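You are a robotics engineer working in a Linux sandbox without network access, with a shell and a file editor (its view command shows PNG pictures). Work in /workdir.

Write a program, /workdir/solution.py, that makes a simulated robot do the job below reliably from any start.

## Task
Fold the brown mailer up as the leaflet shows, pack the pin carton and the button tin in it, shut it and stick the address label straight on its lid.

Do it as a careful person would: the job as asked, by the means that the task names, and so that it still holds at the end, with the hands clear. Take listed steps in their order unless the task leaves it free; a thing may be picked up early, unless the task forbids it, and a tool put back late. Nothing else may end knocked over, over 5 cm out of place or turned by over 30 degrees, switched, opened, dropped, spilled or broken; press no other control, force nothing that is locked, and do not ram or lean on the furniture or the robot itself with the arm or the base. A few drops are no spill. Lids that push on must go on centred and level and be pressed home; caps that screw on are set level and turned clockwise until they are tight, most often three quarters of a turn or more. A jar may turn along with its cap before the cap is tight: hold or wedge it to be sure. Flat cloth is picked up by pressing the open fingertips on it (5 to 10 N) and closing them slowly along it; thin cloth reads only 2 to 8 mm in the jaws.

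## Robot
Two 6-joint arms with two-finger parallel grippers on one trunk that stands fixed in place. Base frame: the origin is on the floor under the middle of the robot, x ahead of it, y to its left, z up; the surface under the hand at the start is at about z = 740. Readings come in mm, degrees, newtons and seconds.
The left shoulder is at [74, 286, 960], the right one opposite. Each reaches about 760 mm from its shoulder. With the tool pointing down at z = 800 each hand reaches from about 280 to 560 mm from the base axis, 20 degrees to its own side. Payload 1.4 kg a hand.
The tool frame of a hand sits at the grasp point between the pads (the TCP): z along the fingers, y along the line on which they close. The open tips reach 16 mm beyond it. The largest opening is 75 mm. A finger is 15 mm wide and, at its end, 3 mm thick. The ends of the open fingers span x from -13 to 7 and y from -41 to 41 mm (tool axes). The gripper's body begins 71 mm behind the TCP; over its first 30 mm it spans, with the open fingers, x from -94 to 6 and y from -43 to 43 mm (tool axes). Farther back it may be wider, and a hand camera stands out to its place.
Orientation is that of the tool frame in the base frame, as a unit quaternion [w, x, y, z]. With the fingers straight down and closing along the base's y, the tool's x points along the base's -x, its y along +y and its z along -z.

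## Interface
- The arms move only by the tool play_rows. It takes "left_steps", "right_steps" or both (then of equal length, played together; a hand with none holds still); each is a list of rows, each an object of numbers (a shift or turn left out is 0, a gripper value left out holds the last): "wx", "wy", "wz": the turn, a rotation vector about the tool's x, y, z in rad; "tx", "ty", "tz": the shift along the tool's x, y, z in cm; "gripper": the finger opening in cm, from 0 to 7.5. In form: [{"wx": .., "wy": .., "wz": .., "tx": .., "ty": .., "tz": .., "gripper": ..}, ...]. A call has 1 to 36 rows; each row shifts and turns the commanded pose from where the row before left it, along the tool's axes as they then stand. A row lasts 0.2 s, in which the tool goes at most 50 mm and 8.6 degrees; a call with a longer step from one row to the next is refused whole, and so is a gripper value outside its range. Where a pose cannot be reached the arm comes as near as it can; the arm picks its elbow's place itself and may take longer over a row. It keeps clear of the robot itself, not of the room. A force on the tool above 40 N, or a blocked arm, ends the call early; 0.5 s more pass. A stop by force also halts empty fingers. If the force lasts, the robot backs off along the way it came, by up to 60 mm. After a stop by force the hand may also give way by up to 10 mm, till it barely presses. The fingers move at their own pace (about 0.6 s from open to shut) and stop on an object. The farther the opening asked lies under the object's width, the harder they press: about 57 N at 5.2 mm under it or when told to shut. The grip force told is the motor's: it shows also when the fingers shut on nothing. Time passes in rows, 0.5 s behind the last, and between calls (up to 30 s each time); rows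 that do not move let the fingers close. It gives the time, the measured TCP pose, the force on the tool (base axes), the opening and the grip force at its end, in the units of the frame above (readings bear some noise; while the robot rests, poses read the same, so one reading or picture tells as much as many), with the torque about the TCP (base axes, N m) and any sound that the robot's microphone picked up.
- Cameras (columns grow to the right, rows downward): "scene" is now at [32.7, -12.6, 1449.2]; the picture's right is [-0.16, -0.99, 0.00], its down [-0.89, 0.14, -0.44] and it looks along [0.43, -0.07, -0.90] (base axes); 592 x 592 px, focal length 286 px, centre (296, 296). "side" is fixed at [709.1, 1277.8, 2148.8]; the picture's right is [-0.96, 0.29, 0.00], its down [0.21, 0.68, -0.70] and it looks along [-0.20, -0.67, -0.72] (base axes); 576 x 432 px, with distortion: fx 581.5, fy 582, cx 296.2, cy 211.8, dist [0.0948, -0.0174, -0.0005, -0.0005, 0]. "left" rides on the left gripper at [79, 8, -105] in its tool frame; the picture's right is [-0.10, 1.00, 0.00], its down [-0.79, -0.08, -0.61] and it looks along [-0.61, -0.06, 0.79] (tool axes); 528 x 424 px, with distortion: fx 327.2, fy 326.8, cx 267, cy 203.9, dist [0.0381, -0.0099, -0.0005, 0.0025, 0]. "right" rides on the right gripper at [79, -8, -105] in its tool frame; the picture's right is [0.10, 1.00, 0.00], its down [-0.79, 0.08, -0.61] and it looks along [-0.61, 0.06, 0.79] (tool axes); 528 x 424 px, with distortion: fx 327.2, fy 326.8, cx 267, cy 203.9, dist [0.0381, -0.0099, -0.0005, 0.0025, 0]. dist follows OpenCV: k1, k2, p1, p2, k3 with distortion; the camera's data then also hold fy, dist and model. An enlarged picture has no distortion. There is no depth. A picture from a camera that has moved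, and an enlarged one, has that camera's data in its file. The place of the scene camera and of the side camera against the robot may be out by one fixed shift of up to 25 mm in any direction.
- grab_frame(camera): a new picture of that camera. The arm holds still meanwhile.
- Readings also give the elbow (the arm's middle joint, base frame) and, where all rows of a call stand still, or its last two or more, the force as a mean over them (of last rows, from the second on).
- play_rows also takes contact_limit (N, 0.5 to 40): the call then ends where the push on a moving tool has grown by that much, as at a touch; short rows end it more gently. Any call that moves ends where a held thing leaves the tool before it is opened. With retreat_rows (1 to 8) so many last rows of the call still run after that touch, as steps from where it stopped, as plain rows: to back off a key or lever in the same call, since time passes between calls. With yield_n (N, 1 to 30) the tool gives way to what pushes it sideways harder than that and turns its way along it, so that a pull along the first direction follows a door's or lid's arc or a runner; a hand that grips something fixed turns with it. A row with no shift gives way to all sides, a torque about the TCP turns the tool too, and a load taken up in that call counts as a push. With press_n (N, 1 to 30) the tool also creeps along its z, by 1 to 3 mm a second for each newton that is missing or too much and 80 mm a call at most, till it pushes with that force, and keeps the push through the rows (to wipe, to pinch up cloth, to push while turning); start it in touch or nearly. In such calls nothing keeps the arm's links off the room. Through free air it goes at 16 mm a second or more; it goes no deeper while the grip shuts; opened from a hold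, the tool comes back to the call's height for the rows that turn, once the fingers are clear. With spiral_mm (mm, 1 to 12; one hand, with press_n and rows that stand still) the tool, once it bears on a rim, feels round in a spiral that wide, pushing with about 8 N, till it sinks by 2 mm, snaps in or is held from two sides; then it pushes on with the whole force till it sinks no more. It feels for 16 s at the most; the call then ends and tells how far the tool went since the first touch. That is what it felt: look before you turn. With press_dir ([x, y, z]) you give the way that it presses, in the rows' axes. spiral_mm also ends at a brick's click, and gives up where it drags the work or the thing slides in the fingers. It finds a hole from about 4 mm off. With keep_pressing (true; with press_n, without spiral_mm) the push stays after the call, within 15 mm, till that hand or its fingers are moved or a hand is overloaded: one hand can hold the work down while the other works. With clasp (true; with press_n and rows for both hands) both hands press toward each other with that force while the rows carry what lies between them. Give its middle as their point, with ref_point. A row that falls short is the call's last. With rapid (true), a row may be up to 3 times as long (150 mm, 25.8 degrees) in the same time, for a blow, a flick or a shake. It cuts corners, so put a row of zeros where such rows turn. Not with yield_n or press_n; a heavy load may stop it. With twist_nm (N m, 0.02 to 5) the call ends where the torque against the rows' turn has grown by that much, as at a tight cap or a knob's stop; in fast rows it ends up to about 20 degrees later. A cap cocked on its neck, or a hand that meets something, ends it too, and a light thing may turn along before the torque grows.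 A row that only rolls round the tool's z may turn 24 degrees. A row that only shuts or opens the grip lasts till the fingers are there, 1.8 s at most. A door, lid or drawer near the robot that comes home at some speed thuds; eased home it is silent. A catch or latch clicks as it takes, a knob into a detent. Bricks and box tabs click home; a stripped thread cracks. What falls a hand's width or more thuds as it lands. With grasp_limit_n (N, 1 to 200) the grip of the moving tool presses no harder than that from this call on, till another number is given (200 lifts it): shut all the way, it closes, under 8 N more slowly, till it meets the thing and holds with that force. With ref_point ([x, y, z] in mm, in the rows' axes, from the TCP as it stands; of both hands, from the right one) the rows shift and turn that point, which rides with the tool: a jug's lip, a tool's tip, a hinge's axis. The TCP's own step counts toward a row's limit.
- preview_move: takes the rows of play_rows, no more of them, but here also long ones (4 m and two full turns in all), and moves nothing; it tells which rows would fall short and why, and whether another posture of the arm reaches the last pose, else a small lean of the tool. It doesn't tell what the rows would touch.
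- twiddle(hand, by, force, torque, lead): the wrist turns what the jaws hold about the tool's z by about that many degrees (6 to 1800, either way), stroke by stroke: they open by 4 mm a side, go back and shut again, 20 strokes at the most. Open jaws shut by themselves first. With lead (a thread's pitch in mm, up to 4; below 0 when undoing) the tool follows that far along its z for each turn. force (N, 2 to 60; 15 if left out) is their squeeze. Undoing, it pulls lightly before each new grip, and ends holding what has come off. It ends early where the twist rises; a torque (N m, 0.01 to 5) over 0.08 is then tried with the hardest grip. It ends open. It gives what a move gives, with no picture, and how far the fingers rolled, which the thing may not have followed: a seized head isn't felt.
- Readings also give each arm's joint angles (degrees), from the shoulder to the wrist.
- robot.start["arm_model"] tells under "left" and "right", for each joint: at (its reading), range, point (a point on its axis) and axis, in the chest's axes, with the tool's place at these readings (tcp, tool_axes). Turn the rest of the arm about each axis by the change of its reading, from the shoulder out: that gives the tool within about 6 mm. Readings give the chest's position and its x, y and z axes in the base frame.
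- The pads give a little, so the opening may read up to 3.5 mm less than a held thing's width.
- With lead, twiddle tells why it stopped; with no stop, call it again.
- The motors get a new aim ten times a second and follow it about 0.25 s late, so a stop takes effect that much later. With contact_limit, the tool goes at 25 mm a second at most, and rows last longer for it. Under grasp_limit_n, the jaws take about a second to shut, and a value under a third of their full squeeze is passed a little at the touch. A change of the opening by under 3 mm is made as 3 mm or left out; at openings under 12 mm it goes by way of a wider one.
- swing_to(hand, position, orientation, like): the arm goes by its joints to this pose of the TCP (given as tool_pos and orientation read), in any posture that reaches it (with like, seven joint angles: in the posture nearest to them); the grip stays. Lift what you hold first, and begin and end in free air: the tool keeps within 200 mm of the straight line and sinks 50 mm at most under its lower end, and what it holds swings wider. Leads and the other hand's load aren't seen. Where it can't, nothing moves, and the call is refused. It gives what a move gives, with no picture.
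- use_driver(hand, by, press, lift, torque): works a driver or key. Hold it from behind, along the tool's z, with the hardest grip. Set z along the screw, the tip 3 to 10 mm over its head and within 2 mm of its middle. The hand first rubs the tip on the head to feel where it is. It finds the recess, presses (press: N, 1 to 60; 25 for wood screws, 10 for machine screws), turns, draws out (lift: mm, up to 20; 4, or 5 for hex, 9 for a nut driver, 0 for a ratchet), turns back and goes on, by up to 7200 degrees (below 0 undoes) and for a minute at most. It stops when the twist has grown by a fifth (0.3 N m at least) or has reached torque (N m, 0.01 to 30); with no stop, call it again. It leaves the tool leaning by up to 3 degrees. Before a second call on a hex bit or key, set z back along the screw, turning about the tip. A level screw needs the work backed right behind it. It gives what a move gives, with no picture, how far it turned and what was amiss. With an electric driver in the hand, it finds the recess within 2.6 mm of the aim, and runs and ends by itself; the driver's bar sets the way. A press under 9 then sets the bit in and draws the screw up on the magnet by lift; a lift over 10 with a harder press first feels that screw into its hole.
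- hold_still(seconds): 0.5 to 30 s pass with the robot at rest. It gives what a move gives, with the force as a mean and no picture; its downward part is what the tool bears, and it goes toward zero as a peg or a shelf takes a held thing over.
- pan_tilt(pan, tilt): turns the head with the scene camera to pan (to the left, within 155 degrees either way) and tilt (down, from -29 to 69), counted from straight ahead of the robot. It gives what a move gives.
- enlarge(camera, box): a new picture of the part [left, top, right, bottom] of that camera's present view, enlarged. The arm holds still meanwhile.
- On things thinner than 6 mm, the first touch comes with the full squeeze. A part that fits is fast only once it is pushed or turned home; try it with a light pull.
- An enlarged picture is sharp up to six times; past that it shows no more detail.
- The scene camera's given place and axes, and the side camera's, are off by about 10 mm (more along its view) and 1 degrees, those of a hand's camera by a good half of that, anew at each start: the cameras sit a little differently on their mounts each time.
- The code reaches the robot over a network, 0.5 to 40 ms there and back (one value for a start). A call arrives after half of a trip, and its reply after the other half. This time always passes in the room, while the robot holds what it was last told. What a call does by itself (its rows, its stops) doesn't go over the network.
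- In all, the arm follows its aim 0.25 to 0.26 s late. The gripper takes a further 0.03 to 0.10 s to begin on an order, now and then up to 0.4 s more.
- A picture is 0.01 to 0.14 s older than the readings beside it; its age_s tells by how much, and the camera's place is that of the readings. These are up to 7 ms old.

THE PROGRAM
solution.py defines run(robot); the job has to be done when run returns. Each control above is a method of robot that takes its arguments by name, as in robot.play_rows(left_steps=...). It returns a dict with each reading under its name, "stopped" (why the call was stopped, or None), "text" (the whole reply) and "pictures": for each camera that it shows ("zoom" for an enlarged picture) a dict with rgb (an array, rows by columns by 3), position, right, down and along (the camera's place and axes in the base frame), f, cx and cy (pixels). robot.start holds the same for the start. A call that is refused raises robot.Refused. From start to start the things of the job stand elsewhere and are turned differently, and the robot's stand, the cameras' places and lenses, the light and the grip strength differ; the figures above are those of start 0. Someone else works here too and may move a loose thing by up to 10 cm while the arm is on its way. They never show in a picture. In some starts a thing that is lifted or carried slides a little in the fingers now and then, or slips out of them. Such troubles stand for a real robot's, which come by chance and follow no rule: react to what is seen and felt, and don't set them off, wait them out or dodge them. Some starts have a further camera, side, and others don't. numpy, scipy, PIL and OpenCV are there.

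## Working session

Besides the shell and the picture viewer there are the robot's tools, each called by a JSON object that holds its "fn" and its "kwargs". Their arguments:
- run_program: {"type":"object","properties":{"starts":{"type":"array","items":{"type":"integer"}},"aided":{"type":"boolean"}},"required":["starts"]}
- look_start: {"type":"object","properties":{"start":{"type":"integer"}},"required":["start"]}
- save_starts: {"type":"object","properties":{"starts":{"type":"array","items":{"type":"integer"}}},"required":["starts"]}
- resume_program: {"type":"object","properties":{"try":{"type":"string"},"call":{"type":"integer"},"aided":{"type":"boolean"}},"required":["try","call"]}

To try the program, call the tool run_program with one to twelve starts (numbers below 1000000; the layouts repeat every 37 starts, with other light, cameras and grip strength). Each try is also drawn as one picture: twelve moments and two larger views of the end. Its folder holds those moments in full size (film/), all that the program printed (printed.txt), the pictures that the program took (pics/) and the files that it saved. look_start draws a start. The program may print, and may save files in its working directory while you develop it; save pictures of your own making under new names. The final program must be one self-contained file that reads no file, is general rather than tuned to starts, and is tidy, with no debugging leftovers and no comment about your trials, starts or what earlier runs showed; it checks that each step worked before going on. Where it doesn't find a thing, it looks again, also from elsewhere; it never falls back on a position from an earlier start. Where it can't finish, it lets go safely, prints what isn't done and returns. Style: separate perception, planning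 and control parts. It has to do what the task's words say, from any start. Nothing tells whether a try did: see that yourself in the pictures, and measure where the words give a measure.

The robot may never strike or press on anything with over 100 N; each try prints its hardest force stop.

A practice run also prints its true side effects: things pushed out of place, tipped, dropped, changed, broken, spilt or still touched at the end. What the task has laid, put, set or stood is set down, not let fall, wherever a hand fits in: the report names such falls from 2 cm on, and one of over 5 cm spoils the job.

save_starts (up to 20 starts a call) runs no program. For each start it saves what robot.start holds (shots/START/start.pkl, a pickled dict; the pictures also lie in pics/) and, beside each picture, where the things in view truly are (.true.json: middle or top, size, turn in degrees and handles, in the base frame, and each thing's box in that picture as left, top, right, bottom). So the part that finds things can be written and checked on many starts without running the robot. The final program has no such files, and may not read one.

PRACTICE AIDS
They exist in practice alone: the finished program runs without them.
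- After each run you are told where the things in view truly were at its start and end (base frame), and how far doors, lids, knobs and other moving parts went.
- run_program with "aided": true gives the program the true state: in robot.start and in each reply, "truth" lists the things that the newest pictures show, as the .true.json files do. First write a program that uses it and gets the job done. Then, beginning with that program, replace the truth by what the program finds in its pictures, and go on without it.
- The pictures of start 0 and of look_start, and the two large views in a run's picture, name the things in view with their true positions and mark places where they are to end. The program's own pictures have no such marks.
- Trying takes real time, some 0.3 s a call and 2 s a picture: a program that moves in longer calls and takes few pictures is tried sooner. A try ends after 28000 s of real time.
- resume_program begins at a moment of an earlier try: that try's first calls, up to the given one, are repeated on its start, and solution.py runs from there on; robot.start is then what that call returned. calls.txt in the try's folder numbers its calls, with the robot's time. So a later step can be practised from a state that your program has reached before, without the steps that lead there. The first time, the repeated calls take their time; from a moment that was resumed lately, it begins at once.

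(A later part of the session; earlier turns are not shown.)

{"fn": "run_program", "kwargs": {"starts": [0,3,18,1], "aided": true}}

```text
start 0: the program ran to its end; ended at 1436 s after 528 calls; force stops 6, the hardest at 44 N; side effects: none; picture: runs/115_start0/film.png
truly, at the start (base frame, mm): brown mailer middle [450.0, -156.0, 741.0], turned 57.0 degrees; pin carton middle [350.0, 340.0, 748.0], turned 53.0 degrees; brown mailer inside top [446.0, -154.0, 743.0], turned 57.0 degrees; button tin middle [272.0, 108.0, 748.0], turned 127.0 degrees; address label middle [279.0, -444.0, 815.0], turned -59.0 degrees; brown mailer left back ear middle [320.0, -207.0, 741.0], turned to 0.0 degrees (shut 90.0, open 0.0); brown mailer left outer wall middle [383.0, -259.0, 741.0], turned to -0.0 degrees (shut 90.0, open 0.0); brown mailer tuck flap middle [246.0, -25.0, 741.0], turned to -0.0 degrees (shut 90.0, open 0.0); brown mailer left wall top middle [366.0, -286.0, 741.0], turned to 0.0 degrees (shut 90.0, open 0.0); brown mailer right lid wing middle [367.0, 20.0, 741.0], turned to 0.0 degrees (shut 90.0, open 0.0); brown mailer left lid wing middle [255.0, -153.0, 741.0], turned to 0.0 degrees (shut 90.0, open 0.0); brown mailer back wall middle [380.0, -111.0, 741.0], turned to -0.0 degrees (shut 90.0, open 0.0); brown mailer left inner wall middle [348.0, -313.0, 741.0], turned to 0.0 degrees (shut 90.0, open 0.0); brown mailer lid middle [312.0, -67.0, 741.0], turned to -0.0 degrees (shut 90.0, open 0.0); brown mailer left front ear middle [457.0, -296.0, 741.0], turned to -0.0 degrees (shut 90.0, open 0.0); brown mailer right back ear middle [443.0, -17.0, 741.0], turned to 0.0 degrees (shut 90.0, open 0.0)
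truly, at the end (base frame, mm): brown mailer middle [428.0, -17.0, 741.0], turned -91.0 degrees; pin carton middle [350.0, 340.0, 748.0], turned 53.0 degrees; brown mailer inside top [432.0, -17.0, 743.0], turned -91.0 degrees; button tin middle [272.0, 108.0, 748.0], turned 127.0 degrees; address label middle [279.0, -444.0, 815.0], turned -59.0 degrees; brown mailer tuck flap middle [479.0, -18.0, 930.0], turned to 0.1 degrees (shut 90.0, open 0.0); brown mailer left lid wing middle [481.0, 86.0, 853.0], turned to 1.4 degrees (shut 90.0, open 0.0); brown mailer right lid wing middle [479.0, -121.0, 853.0], turned to 0.1 degrees (shut 90.0, open 0.0); brown mailer left wall top middle [429.0, 73.0, 800.0], turned to 81.1 degrees (shut 90.0, open 0.0); brown mailer lid middle [481.0, -18.0, 852.0], turned to 0.3 degrees (shut 90.0, open 0.0); brown mailer left front ear middle [399.0, 73.0, 769.0], turned to 89.5 degrees (shut 90.0, open 0.0); brown mailer right front ear middle [395.0, -115.0, 769.0], turned to 68.7 degrees (shut 90.0, open 0.0); brown mailer left inner wall middle [429.0, 69.0, 772.0], turned to 98.1 degrees (shut 90.0, open 0.0); brown mailer left outer wall middle [429.0, 76.0, 771.0], turned to 89.6 degrees (shut 90.0, open 0.0); label feeder middle [314.0, -424.0, 777.0], turned -59.0 degrees; brown mailer right inner wall middle [426.0, -204.0, 742.0], turned to 0.3 degrees (shut 90.0, open 0.0)
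truly, parts that move: brown mailer left back ear turns from 90 (shut) to 0 (open) degrees: 0 at the start, -70.3 to 140.5 on the way, 89.5 at the end; brown mailer left outer wall turns from 90 (shut) to 0 (open) degrees: -0 at the start, -3.8 to 90.4 on the way, 89.6 at the end; brown mailer tuck flap turns from 90 (shut) to 0 (open) degrees: -0 at the start, -0 to 0.1 on the way, 0.1 at the end; brown mailer left wall top turns from 90 (shut) to 0 (open) degrees: 0 at the start, 0 to 99 on the way, 81.1 at the end; brown mailer right lid wing turns from 90 (shut) to 0 (open) degrees: 0 at the start, 0 to 0.1 on the way, 0.1 at the end; brown mailer left lid wing turns from 90 (shut) to 0 (open) degrees: 0 at the start, -0.1 to 6.1 on the way, 1.4 at the end; brown mailer back wall turns from 90 (shut) to 0 (open) degrees: -0 at the start, -0 to 160.1 on the way, 90.6 at the end; brown mailer left inner wall turns from 90 (shut) to 0 (open) degrees: 0 at the start, 0 to 111 on the way, 98.1 at the end
cal [ 448.6 -152.1   57.7] [ 450. -156.   57.] 128
    address label err [ 0.1 -1.9] -0.5 at [ 281. -442.  815.]
    pin carton err [ 2.5 -0.5] -0.2 at [343. 343. 748.]
    button tin err [ 3.3 -1.2] 0.4 at [267. 110. 748.]
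#93 t=184    
#108 t=231 [ 401. -185.  -34.]   
#122 t=269 [ 366. -167.  -66.]   
#139 t=324 [ 359. -167.  -68.] back=13 beL=3  
#158 t=380 [ 363. -164.  -69.] back=37  
   ! 163 ['stopped in row 6 (right hand): the force on the tool passed its limit at 44 N (the readings are from after the stop); the commanded pose is now the measured one']
#171 t=413    
   ! 179 ['stopped in row 6 (right hand): the force on the tool passed its limit at 41 N (the readings are from after the stop); the commanded pose is now the measured one']
#187 t=449    
   ! 192 ['stopped in row 5 (right hand): the force on the tool passed its limit at 43 N (the readings are from after the stop); the commanded pose is now the measured one']
#200 t=486    
   ! 206 ['stopped in row 6 (right hand): the force on the tool passed its limit at 44 N (the readings are from after the stop); the commanded pose is now the measured one']
#214 t=523    
#232 t=582  front=22  
   ! 238 ['stopped in row 5 (right hand): the force on the tool passed its limit at 42 N (the readings are from after the stop); the commanded pose is now the measured one']
#246 t=619  front=27  
#266 t=680  front=45  
   ! 275 ['stopped in row 11 (left hand): the force on the tool passed its limit at 40 N (the readings are from after the stop); the commanded pose is now the measured one']
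#283 t=722 [ 369. -162.  -71.] front=81  
#300 t=775  back=50  
#316 t=832  front=66 back=94 beR=-36 beL=-36  
#329 t=870 [433.  -5. -91.] front=81 back=82  
#342 t=896    
#359 t=950  beR=49  
#374 t=1000  beR=86  
#389 t=1051  front=75 feR=85  
#404 t=1081 [414.  -2. -79.] front=81  
#421 t=1133  beL=50  
#438 t=1185  beL=82  
#450 t=1212 [432.  -1. -90.]   
#465 t=1263  front=76 feL=85  
#486 t=1315  front=81 oL=44  
#500 t=1361  back=92 beL=88  
   ! 514 ['heard: click, click']
#528 t=1436 [425. -13. -90.] front=90 feR=69 oL=90 tL=81 iL=98 feL=90  
real 1561 cpu 48

start 3: the program ran to its end; ended at 699 s after 296 calls; force stops 0; side effects: none; picture: runs/115_start3/film.png
truly, at the start (base frame, mm): brown mailer middle [434.0, 44.0, 741.0], turned -141.0 degrees; pin carton middle [678.0, 244.0, 748.0], turned 179.0 degrees; brown mailer inside top [437.0, 41.0, 743.0], turned -141.0 degrees; button tin middle [474.0, 254.0, 748.0], turned -91.0 degrees; address label middle [384.0, -452.0, 815.0], turned -70.0 degrees; brown mailer front wall middle [382.0, 109.0, 741.0], turned to 0.0 degrees (shut 90.0, open 0.0); brown mailer left front ear middle [472.0, 179.0, 741.0], turned to -0.0 degrees (shut 90.0, open 0.0); brown mailer right inner wall middle [289.0, -73.0, 741.0], turned to -0.0 degrees (shut 90.0, open 0.0); brown mailer right wall top middle [314.0, -53.0, 741.0], turned to -0.0 degrees (shut 90.0, open 0.0); brown mailer right outer wall middle [339.0, -32.0, 741.0], turned to -0.0 degrees (shut 90.0, open 0.0); brown mailer right front ear middle [295.0, 37.0, 741.0], turned to -0.0 degrees (shut 90.0, open 0.0); brown mailer right back ear middle [397.0, -90.0, 741.0], turned to 0.0 degrees (shut 90.0, open 0.0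); brown mailer left outer wall middle [530.0, 121.0, 741.0], turned to -0.0 degrees (shut 90.0, open 0.0); brown mailer left wall top middle [555.0, 141.0, 741.0], turned to 0.0 degrees (shut 90.0, open 0.0); brown mailer left inner wall middle [580.0, 161.0, 741.0], turned to 0.0 degrees (shut 90.0, open 0.0); brown mailer right lid wing middle [457.0, -149.0, 741.0], turned to 0.0 degrees (shut 90.0, open 0.0)
truly, at the end (base frame, mm): brown mailer middle [428.0, -25.0, 741.0], turned -100.0 degrees; pin carton middle [678.0, 244.0, 748.0], turned 179.0 degrees; brown mailer inside top [431.0, -26.0, 743.0], turned -100.0 degrees; button tin middle [474.0, 254.0, 748.0], turned -91.0 degrees; address label middle [384.0, -452.0, 815.0], turned -70.0 degrees; brown mailer left front ear middle [386.0, 98.0, 768.0], turned to -1.0 degrees (shut 90.0, open 0.0); brown mailer right lid wing middle [555.0, -153.0, 800.0], turned to 0.0 degrees (shut 90.0, open 0.0); brown mailer right front ear middle [346.0, -126.0, 768.0], turned to 0.0 degrees (shut 90.0, open 0.0); brown mailer right back ear middle [483.0, -151.0, 756.0], turned to 0.0 degrees (shut 90.0, open 0.0); brown mailer right inner wall middle [394.0, -209.0, 742.0], turned to -0.0 degrees (shut 90.0, open 0.0); brown mailer right wall top middle [400.0, -177.0, 742.0], turned to 0.2 degrees (shut 90.0, open 0.0); brown mailer left inner wall middle [461.0, 159.0, 743.0], turned to 0.5 degrees (shut 90.0, open 0.0); brown mailer left wall top middle [455.0, 127.0, 742.0], turned to 0.3 degrees (shut 90.0, open 0.0); brown mailer right outer wall middle [406.0, -146.0, 742.0], turned to 0.2 degrees (shut 90.0, open 0.0); brown mailer left outer wall middle [449.0, 95.0, 742.0], turned to 0.4 degrees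 (shut 90.0, open 0.0); brown mailer left back ear middle [524.0, 73.0, 756.0], turned to 0.5 degrees (shut 90.0, open 0.0)
truly, parts that move: brown mailer front wall turns from 90 (shut) to 0 (open) degrees: 0 at the start, 0 to 122.7 on the way, 71.8 at the end; brown mailer left front ear turns from 90 (shut) to 0 (open) degrees: -0 at the start, -1 to 0.1 on the way, -1 at the end; brown mailer right inner wall turns from 90 (shut) to 0 (open) degrees: -0 at the start, -0 to -0 on the way, -0 at the end; brown mailer right wall top turns from 90 (shut) to 0 (open) degrees: -0 at the start, -0 to 0.3 on the way, 0.2 at the end; brown mailer right outer wall turns from 90 (shut) to 0 (open) degrees: -0 at the start, -0 to 0.8 on the way, 0.2 at the end; brown mailer right front ear turns from 90 (shut) to 0 (open) degrees: -0 at the start, -0 to -0 on the way, 0 at the end; brown mailer right back ear turns from 90 (shut) to 0 (open) degrees: 0 at the start, 0 to 0.1 on the way, 0 at the end; brown mailer left outer wall turns from 90 (shut) to 0 (open) degrees: -0 at the start, -0 to 1.5 on the way, 0.4 at the end
cal [ 436.1   48.2 -140.7] [ 434.   44. -141.] 130
    address label err [ 3.2 -3.4] 0.1 at [ 389. -448.  815.]
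    pin carton err [-2.1 -0. ] 0.1 at [679. 249. 748.]
    button tin err [-0.6 -1.7] 0.7 at [475. 258. 748.]
#104 t=215    
#118 t=254 [409.  -3. -85.]   
#134 t=310 [404.  -1. -86.] back=32  
#150 t=360 [408.  -2. -86.] front=16  
#167 t=410 [411.  -1. -86.] front=26  
#184 t=457  front=46  
#200 t=500 [421.  -2. -86.] front=72  
#214 t=535 [432. -21. -99.]   
#228 t=560    
#242 t=588 [434. -23. -99.]   
#254 t=612 [ 431.  -21. -100.]   
#270 t=648    
#284 t=674    
#296 t=699    
at)
<run_path>.Trouble: there is no room on the table for folding the back wall

real 716 cpu 35

start 18: the program ran to its end; ended at 649 s after 254 calls; force stops 3, the hardest at 52 N; side effects: none; picture: runs/115_start18/film.png
truly, at the start (base frame, mm): brown mailer middle [303.0, 5.0, 741.0], turned 34.0 degrees; pin carton middle [417.0, 452.0, 748.0], turned 88.0 degrees; brown mailer inside top [301.0, 9.0, 743.0], turned 34.0 degrees; button tin middle [336.0, 335.0, 748.0], turned 142.0 degrees; address label middle [376.0, -358.0, 815.0], turned -126.0 degrees; brown mailer front wall middle [349.0, -63.0, 741.0], turned to 0.0 degrees (shut 90.0, open 0.0); brown mailer right lid wing middle [298.0, 200.0, 741.0], turned to 0.0 degrees (shut 90.0, open 0.0); brown mailer left front ear middle [254.0, -126.0, 741.0], turned to -0.0 degrees (shut 90.0, open 0.0); brown mailer right back ear middle [353.0, 136.0, 741.0], turned to 0.0 degrees (shut 90.0, open 0.0); brown mailer left outer wall middle [201.0, -63.0, 741.0], turned to -0.0 degrees (shut 90.0, open 0.0); brown mailer lid middle [212.0, 142.0, 741.0], turned to -0.0 degrees (shut 90.0, open 0.0); brown mailer right front ear middle [443.0, 1.0, 741.0], turned to -0.0 degrees (shut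 90.0, open 0.0); brown mailer left wall top middle [175.0, -81.0, 741.0], turned to -0.0 degrees (shut 90.0, open 0.0); brown mailer tuck flap middle [169.0, 207.0, 741.0], turned to -0.0 degrees (shut 90.0, open 0.0); brown mailer back wall middle [257.0, 75.0, 741.0], turned to -0.0 degrees (shut 90.0, open 0.0); brown mailer right outer wall middle [405.0, 73.0, 741.0], turned to -0.0 degrees (shut 90.0, open 0.0)
truly, at the end (base frame, mm): brown mailer middle [384.0, -62.0, 773.0], turned -112.0 degrees; pin carton middle [417.0, 452.0, 748.0], turned 88.0 degrees; brown mailer inside top [388.0, -64.0, 772.0], turned -112.0 degrees; button tin middle [336.0, 335.0, 748.0], turned 142.0 degrees; address label middle [376.0, -358.0, 815.0], turned -126.0 degrees; brown mailer right front ear middle [303.0, -152.0, 832.0], turned to 0.0 degrees (shut 90.0, open 0.0); brown mailer left front ear middle [390.0, 58.0, 832.0], turned to 1.0 degrees (shut 90.0, open 0.0); brown mailer right inner wall middle [313.0, -235.0, 774.0], turned to 0.1 degrees (shut 90.0, open 0.0); brown mailer right wall top middle [325.0, -206.0, 774.0], turned to -0.2 degrees (shut 90.0, open 0.0); brown mailer right outer wall middle [338.0, -176.0, 774.0], turned to 0.5 degrees (shut 90.0, open 0.0); brown mailer front wall middle [346.0, -47.0, 833.0], turned to 60.4 degrees (shut 90.0, open 0.0); brown mailer left wall top middle [444.0, 81.0, 774.0], turned to -0.0 degrees (shut 90.0, open 0.0); brown mailer left outer wall middle [431.0, 51.0, 774.0], turned to 0.6 degrees (shut 90.0, open 0.0); brown mailer left inner wall middle [456.0, 110.0, 774.0], turned to -0.0 degrees (shut 90.0, open 0.0); brown mailer right back ear middle [407.0, -195.0, 742.0], turned to 0.1 degrees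 (shut 90.0, open 0.0); label feeder middle [409.0, -381.0, 777.0], turned -126.0 degrees
truly, parts that move: brown mailer front wall turns from 90 (shut) to 0 (open) degrees: 0 at the start, 0 to 116.2 on the way, 60.4 at the end; brown mailer right lid wing turns from 90 (shut) to 0 (open) degrees: 0 at the start, 0 to 0.1 on the way, -0 at the end; brown mailer left front ear turns from 90 (shut) to 0 (open) degrees: -0 at the start, -0 to 1.7 on the way, 1 at the end; brown mailer right back ear turns from 90 (shut) to 0 (open) degrees: 0 at the start, 0 to 0.1 on the way, 0.1 at the end; brown mailer left outer wall turns from 90 (shut) to 0 (open) degrees: -0 at the start, -0 to 1.8 on the way, 0.6 at the end; brown mailer lid turns from 90 (shut) to 0 (open) degrees: -0 at the start, -0.3 to 0.1 on the way, -0.2 at the end; brown mailer right front ear turns from 90 (shut) to 0 (open) degrees: -0 at the start, -0 to 0.1 on the way, 0 at the end; brown mailer left wall top turns from 90 (shut) to 0 (open) degrees: -0 at the start, -0.3 to -0 on the way, -0 at the end
cal [305.1   8.2  33.7] [303.   5.  34.] 131
    address label err [-1.2  1.8] 0.7 at [ 376. -355.  815.]
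    pin carton err [2.3 3.2] 0.4 at [422. 455. 748.]
    button tin err [4.2 1.6] 0.3 at [340. 338. 748.]
#82 t=162    
#96 t=204 [296. -79.  -4.]   
   ! 101 ['stopped in row 8 (left hand): the force on the tool passed its limit at 40 N (the readings are from after the stop); the commanded pose is now the measured one']
#111 t=241 [300. -81.  -6.]   
   ! 116 ['stopped in row 7 (left hand): the force on the tool passed its limit at 52 N (the readings are from after the stop); the commanded pose is now the measured one']
#126 t=277 [302. -84.  -9.]   
#140 t=318 [326. -40. -76.]   
#154 t=357 [281.  -8. -87.]   
#168 t=394 [330. -48. -99.]   
#182 t=433 [ 350.  -45. -111.]   
   ! 193 ['stopped in row 13 (left hand): the held thing left the tool; the commanded pose is now the measured one']
#202 t=497 [ 345.  -42. -110.] back=32  
#220 t=557  front=20  
#239 t=618  front=40  
   ! 246 ['stopped in row 10 (right hand): the force on the tool passed its limit at 43 N (the readings are from after the stop); the commanded pose is now the measured one']
#254 t=649 [ 386.  -59. -112.] front=60 back=35 TILT 
^^^^^^^^^^^^^^^^^^^^^^^^^^^^^^^^^^^^^^^^^^^^^^^^^^^^^^^^^^^^^^^^^^^^^^^^^^^^^^^^^^^^^^^^^^^^^^^^^^^^^^^^
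  File "solution.py", line 2205, in achieve
    self.lookout.look()
    ~~~~~~~~~~~~~~~~~^^
  File "solution.py", line 2439, in look_
    if LOOKS[-1]['tilt']>8 and t['back']>=30: raise KeyError('tilted')
                                              ^^^^^^^^^^^^^^^^^^^^^^^^
KeyError: 'tilted'

real 666 cpu 22

start 1: the program ran to its end; ended at 555 s after 221 calls; force stops 5, the hardest at 64 N; side effects: none; picture: runs/115_start1/film.png
truly, at the start (base frame, mm): brown mailer middle [483.0, -1.0, 741.0], turned 78.0 degrees; pin carton middle [509.0, 314.0, 748.0], turned -84.0 degrees; brown mailer inside top [479.0, 0.0, 743.0], turned 78.0 degrees; button tin middle [382.0, 321.0, 748.0], turned 32.0 degrees; address label middle [576.0, -236.0, 815.0], turned -57.0 degrees; brown mailer left inner wall middle [444.0, -183.0, 741.0], turned to 0.0 degrees (shut 90.0, open 0.0); brown mailer left wall top middle [451.0, -152.0, 741.0], turned to 0.0 degrees (shut 90.0, open 0.0); brown mailer left back ear middle [380.0, -95.0, 741.0], turned to 0.0 degrees (shut 90.0, open 0.0); brown mailer left outer wall middle [458.0, -120.0, 741.0], turned to -0.0 degrees (shut 90.0, open 0.0); brown mailer left lid wing middle [300.0, -67.0, 741.0], turned to 0.0 degrees (shut 90.0, open 0.0); label feeder middle [610.0, -214.0, 777.0], turned -57.0 degrees
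truly, at the end (base frame, mm): brown mailer middle [413.0, 49.0, 773.0], turned -67.0 degrees; pin carton middle [509.0, 314.0, 748.0], turned -84.0 degrees; brown mailer inside top [417.0, 50.0, 772.0], turned -67.0 degrees; button tin middle [382.0, 321.0, 748.0], turned 32.0 degrees; address label middle [576.0, -236.0, 815.0], turned -57.0 degrees; brown mailer left front ear middle [332.0, 137.0, 832.0], turned to 0.3 degrees (shut 90.0, open 0.0); brown mailer right front ear middle [422.0, -71.0, 832.0], turned to 0.1 degrees (shut 90.0, open 0.0); brown mailer front wall middle [377.0, 33.0, 833.0], turned to 64.0 degrees (shut 90.0, open 0.0); brown mailer left wall top middle [352.0, 191.0, 773.0], turned to 0.2 degrees (shut 90.0, open 0.0); brown mailer left inner wall middle [339.0, 220.0, 774.0], turned to 0.2 degrees (shut 90.0, open 0.0); brown mailer left outer wall middle [365.0, 161.0, 773.0], turned to 0.4 degrees (shut 90.0, open 0.0); brown mailer right wall top middle [475.0, -94.0, 773.0], turned to -0.1 degrees (shut 90.0, open 0.0); brown mailer right inner wall middle [488.0, -123.0, 773.0], turned to -0.0 degrees (shut 90.0, open 0.0); brown mailer right outer wall middle [462.0, -64.0, 773.0], turned to 0.2 degrees (shut 90.0, open 0.0); brown mailer left back ear middle [434.0, 181.0, 742.0], turned to 0.6 degrees (shut 90.0, open 0.0); brown mailer back wall middle [480.0, 78.0, 742.0], turned to 35.1 degrees (shut 90.0, open 0.0)
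truly, parts that move: brown mailer left inner wall turns from 90 (shut) to 0 (open) degrees: 0 at the start, 0 to 0.3 on the way, 0.2 at the end; brown mailer left wall top turns from 90 (shut) to 0 (open) degrees: 0 at the start, 0 to 0.3 on the way, 0.2 at the end; brown mailer left back ear turns from 90 (shut) to 0 (open) degrees: 0 at the start, 0 to 7.8 on the way, 0.6 at the end; brown mailer left outer wall turns from 90 (shut) to 0 (open) degrees: -0 at the start, -0.1 to 0.8 on the way, 0.4 at the end; brown mailer left lid wing turns from 90 (shut) to 0 (open) degrees: 0 at the start, 0 to 0.1 on the way, 0.1 at the end; brown mailer left front ear turns from 90 (shut) to 0 (open) degrees: -0 at the start, -0 to 0.6 on the way, 0.3 at the end; brown mailer back wall turns from 90 (shut) to 0 (open) degrees: -0 at the start, -0.1 to 69.6 on the way, 35.1 at the end; brown mailer lid turns from 90 (shut) to 0 (open) degrees: -0 at the start, -0.1 to 0.1 on the way, -0.1 at the end
cal [477.9   4.9  78.5] [483.  -1.  78.] 133
    address label err [ 1.9 -1.9] 0.0 at [ 573. -229.  815.]
    pin carton err [-1.5 -0.3] 0.1 at [501. 320. 748.]
    button tin err [0.5 1.2] 0.4 at [374. 326. 748.]
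#82 t=166    
   ! 88 ['stopped in row 17 (left hand): the force on the tool passed its limit at 43 N (the readings are from after the stop); the commanded pose is now the measured one']
#98 t=211 [306. -20.  34.]   
   ! 103 ['stopped in row 7 (left hand): the force on the tool passed its limit at 64 N (the readings are from after the stop); the commanded pose is now the measured one']
#113 t=248 [313. -23.  33.]   
   ! 118 ['stopped in row 8 (left hand): the force on the tool passed its limit at 52 N (the readings are from after the stop); the commanded pose is now the measured one']
#128 t=285 [319. -25.  33.]   
   ! 133 ['stopped in row 7 (left hand): the force on the tool passed its limit at 60 N (the readings are from after the stop); the commanded pose is now the measured one']
#143 t=323 [322. -26.  31.]   
#157 t=366 [379.  12. -63.]   
#173 t=421  back=33  
#191 t=481  front=26  
#207 t=525  front=58  
   ! 213 ['stopped in row 10 (left hand): the force on the tool passed its limit at 47 N (the readings are from after the stop); the commanded pose is now the measured one']
#221 t=555 [407.  54. -67.] front=64 back=35 TILT 
^^^^^^^^^^^^^^^^^^^^^^^^^^^^^^^^^^^^^^^^^^^^^^^^^^^^^^^^^^^^^^^^^^^^^^^^^^^^^^^^^^^^^^^^^^^^^^^^^^^^^^^^
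  File "solution.py", line 2205, in achieve
    self.lookout.look()
    ~~~~~~~~~~~~~~~~~^^
  File "solution.py", line 2439, in look_
    if LOOKS[-1]['tilt']>8 and t['back']>=30: raise KeyError('tilted')
                                              ^^^^^^^^^^^^^^^^^^^^^^^^
KeyError: 'tilted'

real 574 cpu 20
```

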